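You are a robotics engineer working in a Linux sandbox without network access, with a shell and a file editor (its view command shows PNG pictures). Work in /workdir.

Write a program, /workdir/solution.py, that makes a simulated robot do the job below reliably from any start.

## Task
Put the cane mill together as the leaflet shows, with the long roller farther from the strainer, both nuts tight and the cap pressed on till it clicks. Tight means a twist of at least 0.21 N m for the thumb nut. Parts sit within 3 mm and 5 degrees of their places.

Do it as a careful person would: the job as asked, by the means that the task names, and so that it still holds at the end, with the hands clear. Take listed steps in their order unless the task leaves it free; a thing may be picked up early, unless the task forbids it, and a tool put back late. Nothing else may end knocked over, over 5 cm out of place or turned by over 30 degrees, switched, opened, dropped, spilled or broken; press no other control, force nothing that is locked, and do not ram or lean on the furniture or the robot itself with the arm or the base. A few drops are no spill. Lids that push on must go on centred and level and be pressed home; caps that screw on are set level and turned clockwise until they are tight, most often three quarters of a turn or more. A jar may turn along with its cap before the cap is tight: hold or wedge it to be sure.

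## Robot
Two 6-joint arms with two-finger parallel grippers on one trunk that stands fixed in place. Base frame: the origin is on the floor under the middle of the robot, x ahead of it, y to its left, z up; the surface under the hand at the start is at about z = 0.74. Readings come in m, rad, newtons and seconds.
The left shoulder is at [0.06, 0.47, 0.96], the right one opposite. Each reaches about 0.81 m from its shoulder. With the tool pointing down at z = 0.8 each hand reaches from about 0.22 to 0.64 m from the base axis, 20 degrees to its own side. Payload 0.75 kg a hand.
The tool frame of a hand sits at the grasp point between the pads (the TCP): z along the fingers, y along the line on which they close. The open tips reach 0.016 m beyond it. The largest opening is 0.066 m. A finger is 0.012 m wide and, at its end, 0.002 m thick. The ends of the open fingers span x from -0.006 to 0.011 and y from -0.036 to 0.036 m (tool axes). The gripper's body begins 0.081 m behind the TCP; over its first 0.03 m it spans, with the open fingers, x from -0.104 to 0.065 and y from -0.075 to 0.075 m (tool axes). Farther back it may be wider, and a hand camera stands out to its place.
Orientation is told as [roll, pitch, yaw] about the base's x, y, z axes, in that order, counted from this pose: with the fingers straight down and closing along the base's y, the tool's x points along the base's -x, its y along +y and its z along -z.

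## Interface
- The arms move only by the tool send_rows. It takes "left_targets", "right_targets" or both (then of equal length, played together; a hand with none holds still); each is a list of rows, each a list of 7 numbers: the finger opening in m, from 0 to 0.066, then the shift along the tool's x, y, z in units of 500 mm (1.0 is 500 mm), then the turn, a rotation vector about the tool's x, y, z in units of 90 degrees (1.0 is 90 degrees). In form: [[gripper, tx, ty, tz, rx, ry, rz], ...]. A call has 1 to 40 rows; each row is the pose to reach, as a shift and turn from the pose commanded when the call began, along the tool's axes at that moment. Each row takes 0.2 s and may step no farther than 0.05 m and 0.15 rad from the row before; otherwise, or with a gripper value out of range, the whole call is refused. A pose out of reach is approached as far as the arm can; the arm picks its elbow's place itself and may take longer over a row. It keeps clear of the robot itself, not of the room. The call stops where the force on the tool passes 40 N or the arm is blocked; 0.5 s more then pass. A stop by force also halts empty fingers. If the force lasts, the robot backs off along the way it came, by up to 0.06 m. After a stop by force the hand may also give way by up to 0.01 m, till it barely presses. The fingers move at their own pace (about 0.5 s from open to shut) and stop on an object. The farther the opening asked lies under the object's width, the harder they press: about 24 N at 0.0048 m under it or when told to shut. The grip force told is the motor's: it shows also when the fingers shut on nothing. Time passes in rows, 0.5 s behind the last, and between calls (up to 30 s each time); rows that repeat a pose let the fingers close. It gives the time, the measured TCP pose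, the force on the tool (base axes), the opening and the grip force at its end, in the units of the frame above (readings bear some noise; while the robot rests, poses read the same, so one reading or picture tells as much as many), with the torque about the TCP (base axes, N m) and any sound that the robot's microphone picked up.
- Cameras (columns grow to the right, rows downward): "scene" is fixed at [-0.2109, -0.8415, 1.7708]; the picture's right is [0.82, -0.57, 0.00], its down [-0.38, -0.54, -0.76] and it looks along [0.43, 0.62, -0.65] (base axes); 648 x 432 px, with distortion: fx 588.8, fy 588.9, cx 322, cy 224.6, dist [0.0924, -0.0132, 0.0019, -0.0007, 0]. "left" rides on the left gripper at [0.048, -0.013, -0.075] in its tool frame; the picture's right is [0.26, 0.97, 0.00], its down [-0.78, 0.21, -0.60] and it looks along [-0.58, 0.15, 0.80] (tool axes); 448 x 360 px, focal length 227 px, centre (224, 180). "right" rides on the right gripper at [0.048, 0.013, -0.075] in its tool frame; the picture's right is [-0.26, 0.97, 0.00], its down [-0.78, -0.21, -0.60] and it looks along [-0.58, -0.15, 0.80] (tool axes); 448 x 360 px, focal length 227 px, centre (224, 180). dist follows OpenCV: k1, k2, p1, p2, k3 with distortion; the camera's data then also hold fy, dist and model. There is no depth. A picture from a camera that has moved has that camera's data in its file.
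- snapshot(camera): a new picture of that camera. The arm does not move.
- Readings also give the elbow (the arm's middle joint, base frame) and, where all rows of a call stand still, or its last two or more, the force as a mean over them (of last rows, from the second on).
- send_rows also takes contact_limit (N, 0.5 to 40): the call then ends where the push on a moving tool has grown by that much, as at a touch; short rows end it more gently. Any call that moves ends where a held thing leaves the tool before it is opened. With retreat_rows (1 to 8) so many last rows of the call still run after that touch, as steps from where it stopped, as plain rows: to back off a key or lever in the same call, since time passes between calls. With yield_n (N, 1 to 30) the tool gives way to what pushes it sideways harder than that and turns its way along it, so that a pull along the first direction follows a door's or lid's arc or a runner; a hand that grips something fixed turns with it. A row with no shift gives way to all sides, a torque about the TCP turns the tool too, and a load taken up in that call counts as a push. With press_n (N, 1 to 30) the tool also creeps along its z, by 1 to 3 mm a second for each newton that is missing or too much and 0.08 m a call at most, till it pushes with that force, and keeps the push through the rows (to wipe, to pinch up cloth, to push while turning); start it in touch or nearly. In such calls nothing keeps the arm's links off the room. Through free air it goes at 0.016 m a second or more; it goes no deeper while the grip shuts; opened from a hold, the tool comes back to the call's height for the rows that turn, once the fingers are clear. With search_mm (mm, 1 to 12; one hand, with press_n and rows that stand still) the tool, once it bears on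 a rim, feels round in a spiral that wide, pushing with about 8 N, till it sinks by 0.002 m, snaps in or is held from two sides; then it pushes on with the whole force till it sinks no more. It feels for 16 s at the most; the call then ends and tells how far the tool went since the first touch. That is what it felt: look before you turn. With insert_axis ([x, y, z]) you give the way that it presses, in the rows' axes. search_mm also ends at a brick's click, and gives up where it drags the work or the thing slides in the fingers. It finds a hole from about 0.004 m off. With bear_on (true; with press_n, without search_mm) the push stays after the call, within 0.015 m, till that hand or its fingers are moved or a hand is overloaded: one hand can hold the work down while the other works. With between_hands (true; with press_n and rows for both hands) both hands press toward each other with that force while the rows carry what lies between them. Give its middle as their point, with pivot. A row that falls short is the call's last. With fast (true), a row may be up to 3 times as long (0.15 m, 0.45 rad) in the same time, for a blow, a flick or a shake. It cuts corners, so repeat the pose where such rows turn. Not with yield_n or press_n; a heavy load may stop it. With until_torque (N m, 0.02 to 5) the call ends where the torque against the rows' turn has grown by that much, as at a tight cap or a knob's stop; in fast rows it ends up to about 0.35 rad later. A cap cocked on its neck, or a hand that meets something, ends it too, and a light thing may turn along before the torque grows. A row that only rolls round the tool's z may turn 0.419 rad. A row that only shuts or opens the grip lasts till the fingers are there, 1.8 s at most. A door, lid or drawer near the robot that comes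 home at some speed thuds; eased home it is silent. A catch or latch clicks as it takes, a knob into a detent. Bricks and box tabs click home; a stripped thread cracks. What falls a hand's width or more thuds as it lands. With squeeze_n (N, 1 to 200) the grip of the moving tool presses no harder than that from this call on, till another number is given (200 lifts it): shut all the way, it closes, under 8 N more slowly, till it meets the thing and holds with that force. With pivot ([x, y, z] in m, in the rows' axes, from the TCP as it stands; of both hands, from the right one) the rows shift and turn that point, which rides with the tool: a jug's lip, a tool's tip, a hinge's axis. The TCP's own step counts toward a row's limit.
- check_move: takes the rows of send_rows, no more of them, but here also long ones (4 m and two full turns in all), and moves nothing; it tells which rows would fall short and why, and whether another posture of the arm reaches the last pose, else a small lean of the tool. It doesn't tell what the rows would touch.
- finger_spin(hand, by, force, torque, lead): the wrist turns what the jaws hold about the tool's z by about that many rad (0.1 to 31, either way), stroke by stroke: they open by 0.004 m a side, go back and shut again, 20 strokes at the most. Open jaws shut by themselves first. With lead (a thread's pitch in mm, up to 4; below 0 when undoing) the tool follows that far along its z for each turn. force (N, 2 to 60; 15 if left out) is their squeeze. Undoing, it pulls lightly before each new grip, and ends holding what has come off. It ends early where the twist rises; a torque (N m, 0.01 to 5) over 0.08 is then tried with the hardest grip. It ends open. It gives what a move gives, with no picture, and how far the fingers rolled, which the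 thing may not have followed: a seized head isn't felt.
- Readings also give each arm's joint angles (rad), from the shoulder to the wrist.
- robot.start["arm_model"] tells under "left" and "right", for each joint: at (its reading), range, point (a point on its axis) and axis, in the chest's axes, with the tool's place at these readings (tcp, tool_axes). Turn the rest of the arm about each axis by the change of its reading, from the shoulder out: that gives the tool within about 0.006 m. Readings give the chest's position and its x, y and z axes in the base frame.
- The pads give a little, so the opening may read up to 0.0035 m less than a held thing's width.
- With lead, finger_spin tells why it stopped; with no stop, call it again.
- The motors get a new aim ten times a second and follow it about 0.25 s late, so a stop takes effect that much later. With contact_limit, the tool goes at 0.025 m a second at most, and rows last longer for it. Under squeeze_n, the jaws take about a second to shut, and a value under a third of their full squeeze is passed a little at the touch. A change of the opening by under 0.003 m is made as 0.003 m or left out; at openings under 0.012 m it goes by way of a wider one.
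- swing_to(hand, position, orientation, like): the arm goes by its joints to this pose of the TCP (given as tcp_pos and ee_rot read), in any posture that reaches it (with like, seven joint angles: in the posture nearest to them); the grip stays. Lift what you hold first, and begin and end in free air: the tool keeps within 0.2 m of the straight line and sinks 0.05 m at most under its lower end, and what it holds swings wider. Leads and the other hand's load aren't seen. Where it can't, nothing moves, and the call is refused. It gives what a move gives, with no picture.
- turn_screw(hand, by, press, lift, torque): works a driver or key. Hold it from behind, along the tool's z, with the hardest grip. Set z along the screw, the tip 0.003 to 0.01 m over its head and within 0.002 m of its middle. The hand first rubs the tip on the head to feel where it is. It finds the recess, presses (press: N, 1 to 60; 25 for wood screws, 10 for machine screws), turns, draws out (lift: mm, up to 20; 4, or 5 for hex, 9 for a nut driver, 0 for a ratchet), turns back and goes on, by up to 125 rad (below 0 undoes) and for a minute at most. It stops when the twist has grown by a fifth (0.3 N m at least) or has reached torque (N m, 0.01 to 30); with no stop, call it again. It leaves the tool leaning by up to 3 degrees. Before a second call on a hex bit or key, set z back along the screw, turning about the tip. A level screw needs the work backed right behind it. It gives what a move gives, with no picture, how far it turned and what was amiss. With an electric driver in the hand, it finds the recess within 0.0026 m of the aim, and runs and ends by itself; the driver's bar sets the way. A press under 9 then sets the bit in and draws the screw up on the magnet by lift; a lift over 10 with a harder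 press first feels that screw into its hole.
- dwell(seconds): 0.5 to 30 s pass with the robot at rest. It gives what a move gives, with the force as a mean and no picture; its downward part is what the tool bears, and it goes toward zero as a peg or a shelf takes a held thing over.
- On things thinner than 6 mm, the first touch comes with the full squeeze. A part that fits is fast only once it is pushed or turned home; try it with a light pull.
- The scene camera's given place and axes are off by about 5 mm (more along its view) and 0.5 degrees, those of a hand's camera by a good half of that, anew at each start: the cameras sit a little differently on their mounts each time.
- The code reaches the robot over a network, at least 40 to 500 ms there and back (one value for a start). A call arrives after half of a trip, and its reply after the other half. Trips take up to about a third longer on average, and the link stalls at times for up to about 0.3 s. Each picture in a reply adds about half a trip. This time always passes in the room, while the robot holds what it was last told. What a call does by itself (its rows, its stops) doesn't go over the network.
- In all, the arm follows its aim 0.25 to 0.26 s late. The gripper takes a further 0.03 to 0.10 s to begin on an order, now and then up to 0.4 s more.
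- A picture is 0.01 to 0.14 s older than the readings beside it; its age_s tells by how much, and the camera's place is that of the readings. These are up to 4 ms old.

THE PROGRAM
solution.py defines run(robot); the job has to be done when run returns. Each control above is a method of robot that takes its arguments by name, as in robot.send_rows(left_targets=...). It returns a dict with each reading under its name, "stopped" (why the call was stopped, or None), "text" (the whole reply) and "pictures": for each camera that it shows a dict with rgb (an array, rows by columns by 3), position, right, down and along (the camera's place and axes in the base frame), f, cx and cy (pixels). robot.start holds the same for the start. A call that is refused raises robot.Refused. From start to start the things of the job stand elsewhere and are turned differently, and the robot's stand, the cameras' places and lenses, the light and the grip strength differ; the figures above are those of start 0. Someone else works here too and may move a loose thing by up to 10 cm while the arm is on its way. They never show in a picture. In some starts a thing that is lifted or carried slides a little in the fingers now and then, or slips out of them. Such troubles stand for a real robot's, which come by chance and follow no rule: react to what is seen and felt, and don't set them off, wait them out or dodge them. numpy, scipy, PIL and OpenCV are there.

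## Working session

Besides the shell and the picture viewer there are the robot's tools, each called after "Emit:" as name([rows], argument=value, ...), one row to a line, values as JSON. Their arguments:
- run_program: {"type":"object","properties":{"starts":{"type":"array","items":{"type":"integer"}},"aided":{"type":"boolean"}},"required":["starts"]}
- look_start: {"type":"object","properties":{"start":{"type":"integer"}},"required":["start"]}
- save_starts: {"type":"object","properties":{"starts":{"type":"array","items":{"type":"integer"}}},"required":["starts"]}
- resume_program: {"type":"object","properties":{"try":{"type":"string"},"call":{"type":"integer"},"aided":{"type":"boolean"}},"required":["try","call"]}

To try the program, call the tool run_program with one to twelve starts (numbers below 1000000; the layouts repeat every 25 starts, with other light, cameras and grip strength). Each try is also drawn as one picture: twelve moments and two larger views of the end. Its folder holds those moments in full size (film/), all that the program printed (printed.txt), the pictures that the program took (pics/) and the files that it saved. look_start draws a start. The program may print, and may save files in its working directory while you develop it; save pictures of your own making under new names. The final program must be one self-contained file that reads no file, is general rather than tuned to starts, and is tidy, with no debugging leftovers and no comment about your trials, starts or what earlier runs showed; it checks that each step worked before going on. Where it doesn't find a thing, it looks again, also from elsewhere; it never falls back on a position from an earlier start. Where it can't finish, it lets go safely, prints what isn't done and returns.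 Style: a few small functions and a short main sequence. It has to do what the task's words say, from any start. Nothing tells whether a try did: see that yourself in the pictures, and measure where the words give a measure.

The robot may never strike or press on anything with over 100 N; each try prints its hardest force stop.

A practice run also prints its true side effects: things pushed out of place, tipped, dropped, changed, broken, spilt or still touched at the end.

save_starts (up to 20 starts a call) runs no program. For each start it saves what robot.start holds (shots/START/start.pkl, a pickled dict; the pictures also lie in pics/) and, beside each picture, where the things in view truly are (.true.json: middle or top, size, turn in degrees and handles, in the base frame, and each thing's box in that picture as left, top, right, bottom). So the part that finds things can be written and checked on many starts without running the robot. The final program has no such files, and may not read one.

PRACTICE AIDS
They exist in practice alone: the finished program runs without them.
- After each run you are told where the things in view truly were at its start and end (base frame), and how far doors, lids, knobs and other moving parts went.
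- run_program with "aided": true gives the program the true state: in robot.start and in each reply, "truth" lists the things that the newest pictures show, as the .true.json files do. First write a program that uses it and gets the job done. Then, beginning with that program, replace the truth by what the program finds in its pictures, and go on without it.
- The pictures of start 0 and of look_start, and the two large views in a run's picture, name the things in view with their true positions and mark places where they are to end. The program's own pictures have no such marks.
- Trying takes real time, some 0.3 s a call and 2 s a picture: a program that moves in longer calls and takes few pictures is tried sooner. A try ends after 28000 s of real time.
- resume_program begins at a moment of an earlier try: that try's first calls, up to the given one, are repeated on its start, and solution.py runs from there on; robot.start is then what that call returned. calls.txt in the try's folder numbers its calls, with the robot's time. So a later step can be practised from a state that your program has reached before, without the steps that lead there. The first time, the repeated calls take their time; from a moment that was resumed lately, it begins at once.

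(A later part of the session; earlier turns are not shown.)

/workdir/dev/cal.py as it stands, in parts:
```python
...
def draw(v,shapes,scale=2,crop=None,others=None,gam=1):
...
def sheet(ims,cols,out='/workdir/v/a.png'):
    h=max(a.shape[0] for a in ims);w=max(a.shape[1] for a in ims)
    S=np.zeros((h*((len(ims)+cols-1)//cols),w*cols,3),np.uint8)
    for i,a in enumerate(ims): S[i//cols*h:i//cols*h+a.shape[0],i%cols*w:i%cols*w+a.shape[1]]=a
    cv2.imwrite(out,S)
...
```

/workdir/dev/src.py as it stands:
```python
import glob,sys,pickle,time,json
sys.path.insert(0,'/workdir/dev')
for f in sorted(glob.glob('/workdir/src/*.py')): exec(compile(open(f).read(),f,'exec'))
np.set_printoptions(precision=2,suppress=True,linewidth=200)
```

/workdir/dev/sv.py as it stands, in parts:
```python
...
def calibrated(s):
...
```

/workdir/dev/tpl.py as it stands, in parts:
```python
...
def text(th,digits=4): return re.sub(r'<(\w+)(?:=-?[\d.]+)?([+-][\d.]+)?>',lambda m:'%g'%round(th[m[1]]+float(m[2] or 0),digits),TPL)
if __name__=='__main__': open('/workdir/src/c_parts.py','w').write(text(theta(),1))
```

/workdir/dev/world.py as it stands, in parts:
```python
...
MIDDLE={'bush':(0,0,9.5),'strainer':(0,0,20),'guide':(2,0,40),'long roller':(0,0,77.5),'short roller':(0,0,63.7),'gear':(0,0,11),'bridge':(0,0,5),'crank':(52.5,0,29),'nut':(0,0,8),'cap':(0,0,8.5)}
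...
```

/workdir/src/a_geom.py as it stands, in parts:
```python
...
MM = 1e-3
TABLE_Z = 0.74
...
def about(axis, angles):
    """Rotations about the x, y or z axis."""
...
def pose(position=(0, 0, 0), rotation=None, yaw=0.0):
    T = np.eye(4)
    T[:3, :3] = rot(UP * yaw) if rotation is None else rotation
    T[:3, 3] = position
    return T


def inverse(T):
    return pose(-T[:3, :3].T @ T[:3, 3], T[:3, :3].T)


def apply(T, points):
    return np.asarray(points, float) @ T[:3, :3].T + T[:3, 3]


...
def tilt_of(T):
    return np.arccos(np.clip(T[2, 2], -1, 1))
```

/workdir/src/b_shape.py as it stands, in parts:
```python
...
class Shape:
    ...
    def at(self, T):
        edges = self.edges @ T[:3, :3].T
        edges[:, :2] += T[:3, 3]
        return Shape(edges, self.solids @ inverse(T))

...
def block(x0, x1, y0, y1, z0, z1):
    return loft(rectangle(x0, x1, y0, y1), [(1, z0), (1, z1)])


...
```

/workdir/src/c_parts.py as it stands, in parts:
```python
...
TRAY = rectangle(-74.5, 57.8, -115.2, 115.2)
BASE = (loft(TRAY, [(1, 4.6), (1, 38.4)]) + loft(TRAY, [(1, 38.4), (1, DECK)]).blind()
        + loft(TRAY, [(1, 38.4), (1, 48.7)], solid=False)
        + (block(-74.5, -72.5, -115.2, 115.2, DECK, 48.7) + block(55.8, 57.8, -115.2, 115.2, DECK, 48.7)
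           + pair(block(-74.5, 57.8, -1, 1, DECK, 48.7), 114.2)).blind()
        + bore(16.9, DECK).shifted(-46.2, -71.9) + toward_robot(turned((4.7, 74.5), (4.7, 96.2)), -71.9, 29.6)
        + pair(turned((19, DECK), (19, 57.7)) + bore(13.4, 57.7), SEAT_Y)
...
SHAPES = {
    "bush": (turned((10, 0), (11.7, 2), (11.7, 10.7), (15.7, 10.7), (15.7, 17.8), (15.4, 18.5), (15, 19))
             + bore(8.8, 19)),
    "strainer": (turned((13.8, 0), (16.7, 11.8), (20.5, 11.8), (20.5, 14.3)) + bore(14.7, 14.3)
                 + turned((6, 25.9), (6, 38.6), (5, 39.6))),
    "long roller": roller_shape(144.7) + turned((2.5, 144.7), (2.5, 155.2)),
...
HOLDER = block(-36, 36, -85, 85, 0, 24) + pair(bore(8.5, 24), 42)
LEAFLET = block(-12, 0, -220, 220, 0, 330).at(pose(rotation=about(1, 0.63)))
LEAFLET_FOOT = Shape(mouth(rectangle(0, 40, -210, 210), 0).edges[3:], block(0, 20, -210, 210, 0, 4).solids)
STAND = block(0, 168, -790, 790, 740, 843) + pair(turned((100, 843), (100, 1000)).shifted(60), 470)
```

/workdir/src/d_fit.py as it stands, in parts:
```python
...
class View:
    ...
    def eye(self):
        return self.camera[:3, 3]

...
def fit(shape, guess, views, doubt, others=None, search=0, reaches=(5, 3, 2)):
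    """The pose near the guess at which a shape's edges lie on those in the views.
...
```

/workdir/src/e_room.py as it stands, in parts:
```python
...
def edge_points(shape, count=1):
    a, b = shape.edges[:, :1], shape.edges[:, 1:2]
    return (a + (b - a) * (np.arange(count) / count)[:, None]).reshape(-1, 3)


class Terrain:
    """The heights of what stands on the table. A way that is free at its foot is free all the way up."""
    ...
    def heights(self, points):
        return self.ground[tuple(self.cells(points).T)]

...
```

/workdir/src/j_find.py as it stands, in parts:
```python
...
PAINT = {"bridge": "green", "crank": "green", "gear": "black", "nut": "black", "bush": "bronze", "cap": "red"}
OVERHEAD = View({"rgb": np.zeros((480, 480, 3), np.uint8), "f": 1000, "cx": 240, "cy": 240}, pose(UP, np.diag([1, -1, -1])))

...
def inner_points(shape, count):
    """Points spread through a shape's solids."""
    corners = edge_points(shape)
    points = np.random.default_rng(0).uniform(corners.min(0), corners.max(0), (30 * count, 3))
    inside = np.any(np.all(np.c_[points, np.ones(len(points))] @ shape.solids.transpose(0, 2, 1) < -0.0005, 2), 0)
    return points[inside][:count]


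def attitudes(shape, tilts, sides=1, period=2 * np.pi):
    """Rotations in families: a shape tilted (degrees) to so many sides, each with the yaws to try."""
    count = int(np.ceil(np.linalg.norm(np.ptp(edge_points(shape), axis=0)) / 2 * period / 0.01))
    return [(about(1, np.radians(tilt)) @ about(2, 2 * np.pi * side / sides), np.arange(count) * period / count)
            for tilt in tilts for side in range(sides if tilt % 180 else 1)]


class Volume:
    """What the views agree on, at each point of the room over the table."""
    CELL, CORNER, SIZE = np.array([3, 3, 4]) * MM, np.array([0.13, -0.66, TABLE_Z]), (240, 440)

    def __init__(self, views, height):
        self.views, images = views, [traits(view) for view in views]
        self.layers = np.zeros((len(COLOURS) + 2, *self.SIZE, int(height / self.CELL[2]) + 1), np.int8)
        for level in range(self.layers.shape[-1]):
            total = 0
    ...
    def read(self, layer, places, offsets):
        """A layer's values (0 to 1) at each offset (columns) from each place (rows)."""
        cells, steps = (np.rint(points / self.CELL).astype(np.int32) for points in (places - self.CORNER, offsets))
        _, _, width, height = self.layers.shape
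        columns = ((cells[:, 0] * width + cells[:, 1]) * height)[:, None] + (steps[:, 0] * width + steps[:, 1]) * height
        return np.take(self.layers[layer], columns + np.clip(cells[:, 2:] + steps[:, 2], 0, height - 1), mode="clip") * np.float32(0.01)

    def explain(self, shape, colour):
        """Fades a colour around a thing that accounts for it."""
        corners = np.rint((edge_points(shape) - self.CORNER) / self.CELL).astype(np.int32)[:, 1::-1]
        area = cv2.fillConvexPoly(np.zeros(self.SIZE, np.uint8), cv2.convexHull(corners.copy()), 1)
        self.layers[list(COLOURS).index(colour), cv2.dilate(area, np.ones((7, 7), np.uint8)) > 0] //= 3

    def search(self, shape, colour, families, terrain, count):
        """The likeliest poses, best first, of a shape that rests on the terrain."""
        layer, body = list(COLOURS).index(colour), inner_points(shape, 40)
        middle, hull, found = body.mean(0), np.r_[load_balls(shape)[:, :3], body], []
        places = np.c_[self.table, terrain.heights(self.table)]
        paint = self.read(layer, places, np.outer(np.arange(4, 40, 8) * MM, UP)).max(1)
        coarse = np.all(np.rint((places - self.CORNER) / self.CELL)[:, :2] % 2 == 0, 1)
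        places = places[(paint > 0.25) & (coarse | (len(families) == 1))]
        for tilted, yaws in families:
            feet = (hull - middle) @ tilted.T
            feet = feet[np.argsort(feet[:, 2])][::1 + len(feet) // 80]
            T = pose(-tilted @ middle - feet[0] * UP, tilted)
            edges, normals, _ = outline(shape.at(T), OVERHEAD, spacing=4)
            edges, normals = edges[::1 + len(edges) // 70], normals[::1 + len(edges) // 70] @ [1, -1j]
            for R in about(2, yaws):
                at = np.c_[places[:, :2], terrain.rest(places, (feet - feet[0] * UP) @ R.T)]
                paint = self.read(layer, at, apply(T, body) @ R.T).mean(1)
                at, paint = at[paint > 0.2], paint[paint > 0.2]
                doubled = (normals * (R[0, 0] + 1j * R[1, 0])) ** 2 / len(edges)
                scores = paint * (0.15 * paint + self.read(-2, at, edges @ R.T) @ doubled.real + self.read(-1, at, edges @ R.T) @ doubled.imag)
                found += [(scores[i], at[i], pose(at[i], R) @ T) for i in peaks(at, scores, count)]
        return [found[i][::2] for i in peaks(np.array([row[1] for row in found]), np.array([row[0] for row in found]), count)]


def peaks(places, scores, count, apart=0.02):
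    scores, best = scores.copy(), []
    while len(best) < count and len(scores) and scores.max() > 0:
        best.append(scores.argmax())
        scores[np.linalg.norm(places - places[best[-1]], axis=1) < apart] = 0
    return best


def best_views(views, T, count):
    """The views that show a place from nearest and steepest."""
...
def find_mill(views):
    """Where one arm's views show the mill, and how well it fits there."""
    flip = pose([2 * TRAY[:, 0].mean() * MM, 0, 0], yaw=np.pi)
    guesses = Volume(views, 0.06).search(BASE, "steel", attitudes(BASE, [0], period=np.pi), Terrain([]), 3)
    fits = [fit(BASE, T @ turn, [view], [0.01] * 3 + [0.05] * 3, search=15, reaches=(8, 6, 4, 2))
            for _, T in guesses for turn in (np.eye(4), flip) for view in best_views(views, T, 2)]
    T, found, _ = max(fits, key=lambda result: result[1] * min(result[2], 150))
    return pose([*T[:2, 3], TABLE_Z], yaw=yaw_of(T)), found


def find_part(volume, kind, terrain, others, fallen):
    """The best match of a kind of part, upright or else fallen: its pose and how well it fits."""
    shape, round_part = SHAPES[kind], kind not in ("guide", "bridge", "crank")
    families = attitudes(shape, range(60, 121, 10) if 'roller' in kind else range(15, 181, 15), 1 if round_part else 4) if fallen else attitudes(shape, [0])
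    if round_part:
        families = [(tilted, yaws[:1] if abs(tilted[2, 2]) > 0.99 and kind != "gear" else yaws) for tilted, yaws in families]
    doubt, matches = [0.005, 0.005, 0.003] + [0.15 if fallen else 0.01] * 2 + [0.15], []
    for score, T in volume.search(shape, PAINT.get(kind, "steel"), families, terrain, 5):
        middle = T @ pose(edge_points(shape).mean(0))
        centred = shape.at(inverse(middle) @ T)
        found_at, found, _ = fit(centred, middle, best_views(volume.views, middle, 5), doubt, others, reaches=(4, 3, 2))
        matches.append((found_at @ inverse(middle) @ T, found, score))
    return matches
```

```bash
cd /workdir && python - <<'E'
f='src/c_parts.py'; t=open(f).read()
i=t.index('LEAFLET_FOOT ='); j=t.index('STAND =')
t=t[:i]+'''LEAFLET_FOOT = block(0, 12, -210, 210, 0, 4)
'''+t[j:]
open(f,'w').write(t)
E
sed -i 's/np.r_\[load_balls(shape)\[:, :3\], body\], \[\]/load_balls(shape)[:, :3], []/' src/j_find.py; python dev/t4.py 11 18
```

```text
## 11 leaflet 0.36 [ 0.83 -0.3 ] 2.0 ([0.838, -0.299, 0.873], 3.0) 3.8
holder 0.46 [-4.54  0.4 ] 92.0 3.9
bridge f0.74 s0.71 e6 t1 | f0.74 s0.60 e6 t1 | f0.56 s0.36 e22 t1 0.3s
crank f0.47 s0.21 e11 t0 | f0.44 s0.15 e30 t0 | f0.38 s0.14 e55 t0 0.2s
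gear f0.69 s0.25 e5 t0 | f0.64 s0.25 e5 t0 | f0.25 s0.07 e26 t0 0.2s
gear f0.64 s0.25 e5 t0 | f0.25 s0.07 e26 t0 | f0.19 s0.10 e188 t0 0.2s
bush f0.79 s0.71 e6 t0 | f0.81 s0.65 e6 t0 | f0.70 s0.63 e5 t0 0.1s
bush f0.81 s0.65 e6 t0 | f0.70 s0.63 e5 t0 | f0.67 s0.66 e5 t0 0.1s
bush f0.70 s0.63 e5 t0 | f0.67 s0.66 e5 t0 | f0.29 s0.23 e114 t0 0.1s
bush f0.67 s0.66 e5 t0 | f0.29 s0.23 e114 t0 | f0.39 s0.05 e20 t0 0.2s
nut f0.75 s0.47 e7 t0 | f0.76 s0.46 e4 t0 | f0.56 s0.13 e220 t0 0.1s
nut f0.76 s0.46 e4 t0 | f0.56 s0.13 e220 t0 | f0.45 s0.08 e13 t0 0.1s
cap f0.86 s0.67 e6 t0 0.1s
strain f0.70 s0.22 e5 t0 | f0.36 s0.21 e49 t0 | f0.28 s0.19 e260 t0 0.2s
guide f0.64 s0.33 e6 t1 | f0.35 s0.25 e280 t2 | f0.32 s0.19 e274 t1 0.6s
short  f0.67 s0.21 e6 t0 | f0.63 s0.21 e12 t65 | f0.33 s0.16 e16 t88 1.4s
short  f0.63 s0.21 e12 t65 | f0.33 s0.16 e16 t88 | f0.24 s0.16 e35 t99 1.3s
## 18 leaflet 0.4 [ 0.77 -0.34] -10.0 ([0.765, -0.339, 0.873], -10.0) 4.3
holder 0.6 [-1.59  1.09] 89.0 4.4
bridge f0.67 s0.68 e3 t0 | f0.67 s0.63 e4 t0 | f0.51 s0.39 e19 t0 0.3s
crank f0.44 s0.22 e4 t0 | f0.41 s0.15 e27 t0 | f0.27 s0.09 e54 t0 0.2s
gear f0.63 s0.28 e2 t0 | f0.57 s0.24 e1 t0 | f0.18 s0.08 e23 t0 0.2s
gear f0.57 s0.24 e1 t0 | f0.23 s0.06 e23 t0 | f0.18 s0.08 e23 t0 0.2s
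bush f0.75 s0.62 e3 t0 | f0.75 s0.59 e2 t0 | f0.70 s0.61 e2 t0 0.1s
bush f0.75 s0.59 e2 t0 | f0.70 s0.61 e2 t0 | f0.63 s0.61 e2 t0 0.1s
bush f0.70 s0.61 e2 t0 | f0.63 s0.61 e2 t0 | f0.28 s0.21 e179 t0 0.2s
bush f0.63 s0.61 e2 t0 | f0.28 s0.21 e179 t0 | f0.43 s0.05 e10 t0 0.2s
nut f0.79 s0.41 e2 t0 | f0.65 s0.46 e2 t0 | f0.44 s0.10 e309 t0 0.1s
nut f0.65 s0.46 e2 t0 | f0.44 s0.10 e309 t0 | f0.40 s0.06 e208 t0 0.2s
cap f0.85 s0.71 e2 t0 0.1s
strain f0.65 s0.20 e3 t0 | f0.39 s0.20 e79 t0 | f0.34 s0.21 e386 t0 0.2s
guide f0.54 s0.24 e1 t0 | f0.36 s0.30 e558 t1 | f0.32 s0.32 e540 t0 0.9s
short  f0.49 s0.29 e4 t89 | f0.36 s0.31 e15 t85 | f0.32 s0.21 e13 t93 1.9s
short  f0.36 s0.31 e15 t85 | f0.35 s0.19 e17 t59 | f0.32 s0.21 e13 t93 1.9s
```

```bash
cd /workdir && python - <<'E'
f='src/j_find.py'; t=open(f).read()
i=t.index('def attitudes'); j=t.index('class Volume')
t=t[:i]+'''def attitudes(shape, tilts, sides=1, period=2 * np.pi):
    """Rotations in families: a shape tilted (degrees) to so many sides, each with the yaws to try; on end they repeat by the period."""
    radius = np.linalg.norm(np.ptp(edge_points(shape), axis=0)) / 2
    return [(about(1, np.radians(tilt)) @ about(2, 2 * np.pi * side / sides), np.arange(0, 2 * np.pi if tilt % 180 else period, 0.01 / radius))
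            for tilt in tilts for side in range(sides if tilt % 180 else 1)]


'''+t[j:]
t=t.replace('''found += [(scores[i], at[i], pose(at[i], R) @ T) for i in peaks(at, scores, count)]
        return [found[i][::2] for i in peaks(np.array([row[1] for row in found]), np.array([row[0] for row in found]), count)]
''','''found += [(scores[i], pose(at[i], R) @ T) for i in peaks(at, scores, count)]
        ends = np.array([apply(T, [hull.min(0), hull.max(0)]).ravel() for _, T in found])
        return [found[i] for i in peaks(ends, np.array([score for score, _ in found]), count, 0.03)]
''')
i=t.index('def find_part')
t=t[:i]+'''def find_part(volume, kind, terrain, others):
    """Where a part of this kind shows best, upright or else fallen, and how well it fits there."""
    shape, sides = SHAPES[kind], 4 if kind in ("guide", "bridge", "crank") else 1
    middle, matches = pose(inner_points(shape, 40).mean(0)), [(0, None, 0)]
    for tilts, sway in (([0], 0.01), (range(60, 121, 10) if "roller" in kind else range(15, 181, 15), 0.15)):
        families = attitudes(shape, tilts, sides, LOOKS_ALIKE.get(kind, 0.01))
        for score, T in volume.search(shape, PAINT.get(kind, "steel"), families, terrain, 6 if sway < 0.1 else 12):
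            T, found, _ = fit(shape.at(inverse(middle)), T @ middle, best_views(volume.views, T @ middle, 5),
                              [0.005, 0.005, 0.003, sway, sway, 0.15], others, reaches=(4, 3, 2))
            matches.append((found * score ** 0.25 * (1 - sway), T @ inverse(middle), found))
        if max(found for _, _, found in matches) > 0.55:
            break
    find_part.matches = matches  # dbg
    return max(matches, key=lambda match: match[0])[1:]
'''
t=t.replace("OVERHEAD =",'''LOOKS_ALIKE = {"guide": 2 * np.pi, "crank": 2 * np.pi, "bridge": np.pi, "gear": np.pi / 2}
OVERHEAD =''')
t=t.replace('''    flip = pose([2 * TRAY[:, 0].mean() * MM, 0, 0], yaw=np.pi)
    guesses = Volume(views, 0.06).search(BASE, "steel", attitudes(BASE, [0], period=np.pi), Terrain([]), 3)
    fits = [fit(BASE, T @ turn, [view], [0.01] * 3 + [0.05] * 3, search=15, reaches=(8, 6, 4, 2))
            for _, T in guesses for turn in (np.eye(4), flip) for view in best_views(views, T, 2)]
''','''    guesses = Volume(views, 0.06).search(BASE, "steel", attitudes(BASE, [0]), Terrain([]), 8)
    fits = [fit(BASE, T, [view], [0.01] * 3 + [0.05] * 3, search=15, reaches=(8, 6, 4, 2)) for _, T in guesses for view in best_views(views, T, 2)]
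''')
open(f,'w').write(t)
E
cat > dev/t4.py <<'E'
exec(open('/workdir/dev/sv.py').read())
ims=[]; show=sys.argv[1].split(',')
for s in map(int,sys.argv[2:]):
    d,arms,views,mill,parts,others=calibrated(s); t0=time.time()
    V=Volume(views,.16); known=[BASE.at(mill)]; V.explain(known[0],'steel')
    fam=[(np.eye(3),np.radians(np.arange(-30,31,2)))]
    sc,T=V.search(LEAFLET_FOOT,'steel',fam,Terrain(known),1)[0]; L=[t for t in d['truth'] if t['name']=='leaflet']
    out=['##',s,'leaflet',round(sc,2),L and (apply(T,[.096,0,0])[:2]-L[0]['centre'][:2])*1e3]
    V.table=V.table[Terrain([LEAFLET.at(T)]).heights(V.table)<TABLE_Z+.001]
    sc,T=V.search(HOLDER,'bronze',attitudes(HOLDER,[0],period=np.pi),Terrain(known),1)[0]; L=[t for t in d['truth'] if t['name']=='roller holder']
    out+=['holder',round(sc,2),(T[:2,3]-L[0]['centre'][:2])*1e3]; known.append(HOLDER.at(T)); V.explain(known[-1],'bronze')
    for k in ['bridge','crank','gear','gear','bush','bush','bush','bush','cap','strainer','nut','nut','short roller','short roller','guide']:
        oth=sum(known[1:],known[0]); T,f=find_part(V,k,Terrain(known),oth)
        def err(T):
            return min(np.linalg.norm(apply(T,np.array(MIDDLE[kk])*MM)-t['centre']) for kk,_,t in parts if kk[-5:]==k[-5:])*1e3
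        out+=['%s %.2f/%.0f'%(k[:2],f,err(T))+(' t%.0f'%np.degrees(tilt_of(T)) if tilt_of(T)>.05 else '')]
        if k[:2] in show: ims+=[draw(v,[SHAPES[k].at(T)],2.5,300,oth) for v in best_views(views,T,3)]
        known.append(SHAPES[k].at(T)); V.explain(known[-1],PAINT.get(k,'steel'))
    print(*out,'%.0fs'%(time.time()-t0))
if ims: sheet(ims,6,'/workdir/v/%s.png'%show[-1])
E
python dev/t4.py cr,a 0 1 2 3 4 5 & python dev/t4.py sh,b 11 12 18 19 21 24; wait
```

```text
## 11 leaflet 0.36 [-12.38  -3.82] holder 0.45 [-4.46  0.42] br 0.74/6 cr 0.76/6 ge 0.69/5 ge 0.65/5 bu 0.82/6 bu 0.79/6 bu 0.70/5 bu 0.67/5 ca 0.86/6 st 0.70/5 nu 0.75/7 nu 0.75/4 sh 0.67/6 sh 0.64/5 t65 gu 0.64/6 12s
## 12 leaflet 0.49 [-409.63  406.06] holder 0.47 [5.89 0.87] br 0.29/357 t63 cr 0.25/413 ge 0.50/4 ge 0.40/5 bu 0.69/4 bu 0.49/4 bu 0.45/177 t112 bu 0.38/21 t175 ca 0.82/4 st 0.46/255 t88 nu 0.56/8 t171 nu 0.42/12 sh 0.57/7 sh 0.33/504 t91 gu 0.65/5 23s
## 18 leaflet 0.4 [ 0.46 -0.32] holder 0.61 [-1.56  1.1 ] br 0.67/4 cr 0.65/3 ge 0.66/2 ge 0.58/1 bu 0.76/3 bu 0.75/2 bu 0.71/2 bu 0.63/2 ca 0.85/2 st 0.61/2 nu 0.79/2 nu 0.65/2 sh 0.47/4 t89 sh 0.38/10 t88 gu 0.54/1 24s
## 19 leaflet 0.28 [-0.44 -9.29] holder 0.59 [-1.11 -4.13] br 0.76/5 cr 0.65/5 ge 0.62/5 ge 0.51/7 bu 0.75/5 bu 0.75/4 bu 0.71/4 bu 0.69/6 ca 0.86/4 st 0.73/4 nu 0.76/5 nu 0.73/5 sh 0.65/5 sh 0.62/4 gu 0.61/4 9s
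## 21 leaflet 0.24 [-9.06 -0.23] holder 0.48 [-5.03 -1.54] br 0.71/5 cr 0.63/7 ge 0.48/6 ge 0.42/6 bu 0.66/5 bu 0.66/4 bu 0.57/6 bu 0.45/5 ca 0.66/7 st 0.58/4 nu 0.54/6 nu 0.55/6 sh 0.40/4 sh 0.45/4 t91 gu 0.48/4 23s
## 24 leaflet 0.39 [-6.    4.95] holder 0.57 [-2.56  1.1 ] br 0.89/3 cr 0.69/2 ge 0.57/3 ge 0.59/3 bu 0.79/2 bu 0.75/3 bu 0.72/2 bu 0.70/4 ca 0.88/4 st 0.48/275 t57 nu 0.81/1 nu 0.77/1 sh 0.53/4 sh 0.27/68 t94 gu 0.61/3 16s
## 0 leaflet 0.35 [-2.   -1.05] holder 0.59 [ 4.37 -2.89] br 0.77/5 cr 0.53/4 ge 0.58/4 ge 0.43/0 bu 0.75/3 bu 0.71/4 bu 0.68/3 bu 0.57/5 ca 0.63/2 st 0.27/361 nu 0.78/4 nu 0.64/4 sh 0.48/3 sh 0.45/6 gu 0.34/617 t159 26s
## 1 leaflet 0.3 [] holder 0.59 [ 2.37 -5.89] br 0.71/8 cr 0.55/4 ge 0.53/7 ge 0.45/7 bu 0.76/4 bu 0.74/4 bu 0.74/4 bu 0.60/3 ca 0.56/5 st 0.67/2 nu 0.73/5 nu 0.60/6 sh 0.65/7 sh 0.54/7 gu 0.58/3 13s
## 2 leaflet 0.36 [] holder 0.57 [-3.63  9.11] br 0.77/8 cr 0.65/13 ge 0.52/11 ge 0.42/10 bu 0.78/9 bu 0.68/7 bu 0.67/7 bu 0.51/9 ca 0.89/9 st 0.51/10 nu 0.80/7 nu 0.50/7 sh 0.56/11 sh 0.52/9 gu 0.60/8 16s
## 3 leaflet 0.28 [-8.    1.95] holder 0.57 [-9.63  5.11] br 0.65/11 cr 0.59/6 ge 0.50/5 ge 0.36/7 bu 0.71/7 bu 0.66/6 bu 0.60/6 bu 0.53/4 ca 0.53/7 st 0.62/7 nu 0.53/10 nu 0.54/6 sh 0.49/9 sh 0.51/9 gu 0.51/6 26s
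## 4 leaflet 0.29 [] holder 0.59 [1.37 0.11] br 0.75/4 cr 0.71/2 ge 0.67/1 ge 0.58/3 bu 0.76/3 bu 0.71/3 bu 0.63/2 bu 0.58/5 ca 0.87/3 st 0.65/2 nu 0.81/2 nu 0.79/2 sh 0.61/5 sh 0.59/5 gu 0.66/2 10s
## 5 leaflet 0.51 [-442.63  562.06] holder 0.53 [-2.03 -0.54] br 0.85/1 cr 0.78/3 ge 0.64/2 ge 0.60/4 bu 0.80/2 bu 0.70/1 bu 0.30/126 t99 bu 0.40/123 t150 ca 0.40/15 t7 st 0.69/1 nu 0.83/2 nu 0.83/2 sh 0.39/4 t89 sh 0.33/702 t102 gu 0.67/1 17s
```

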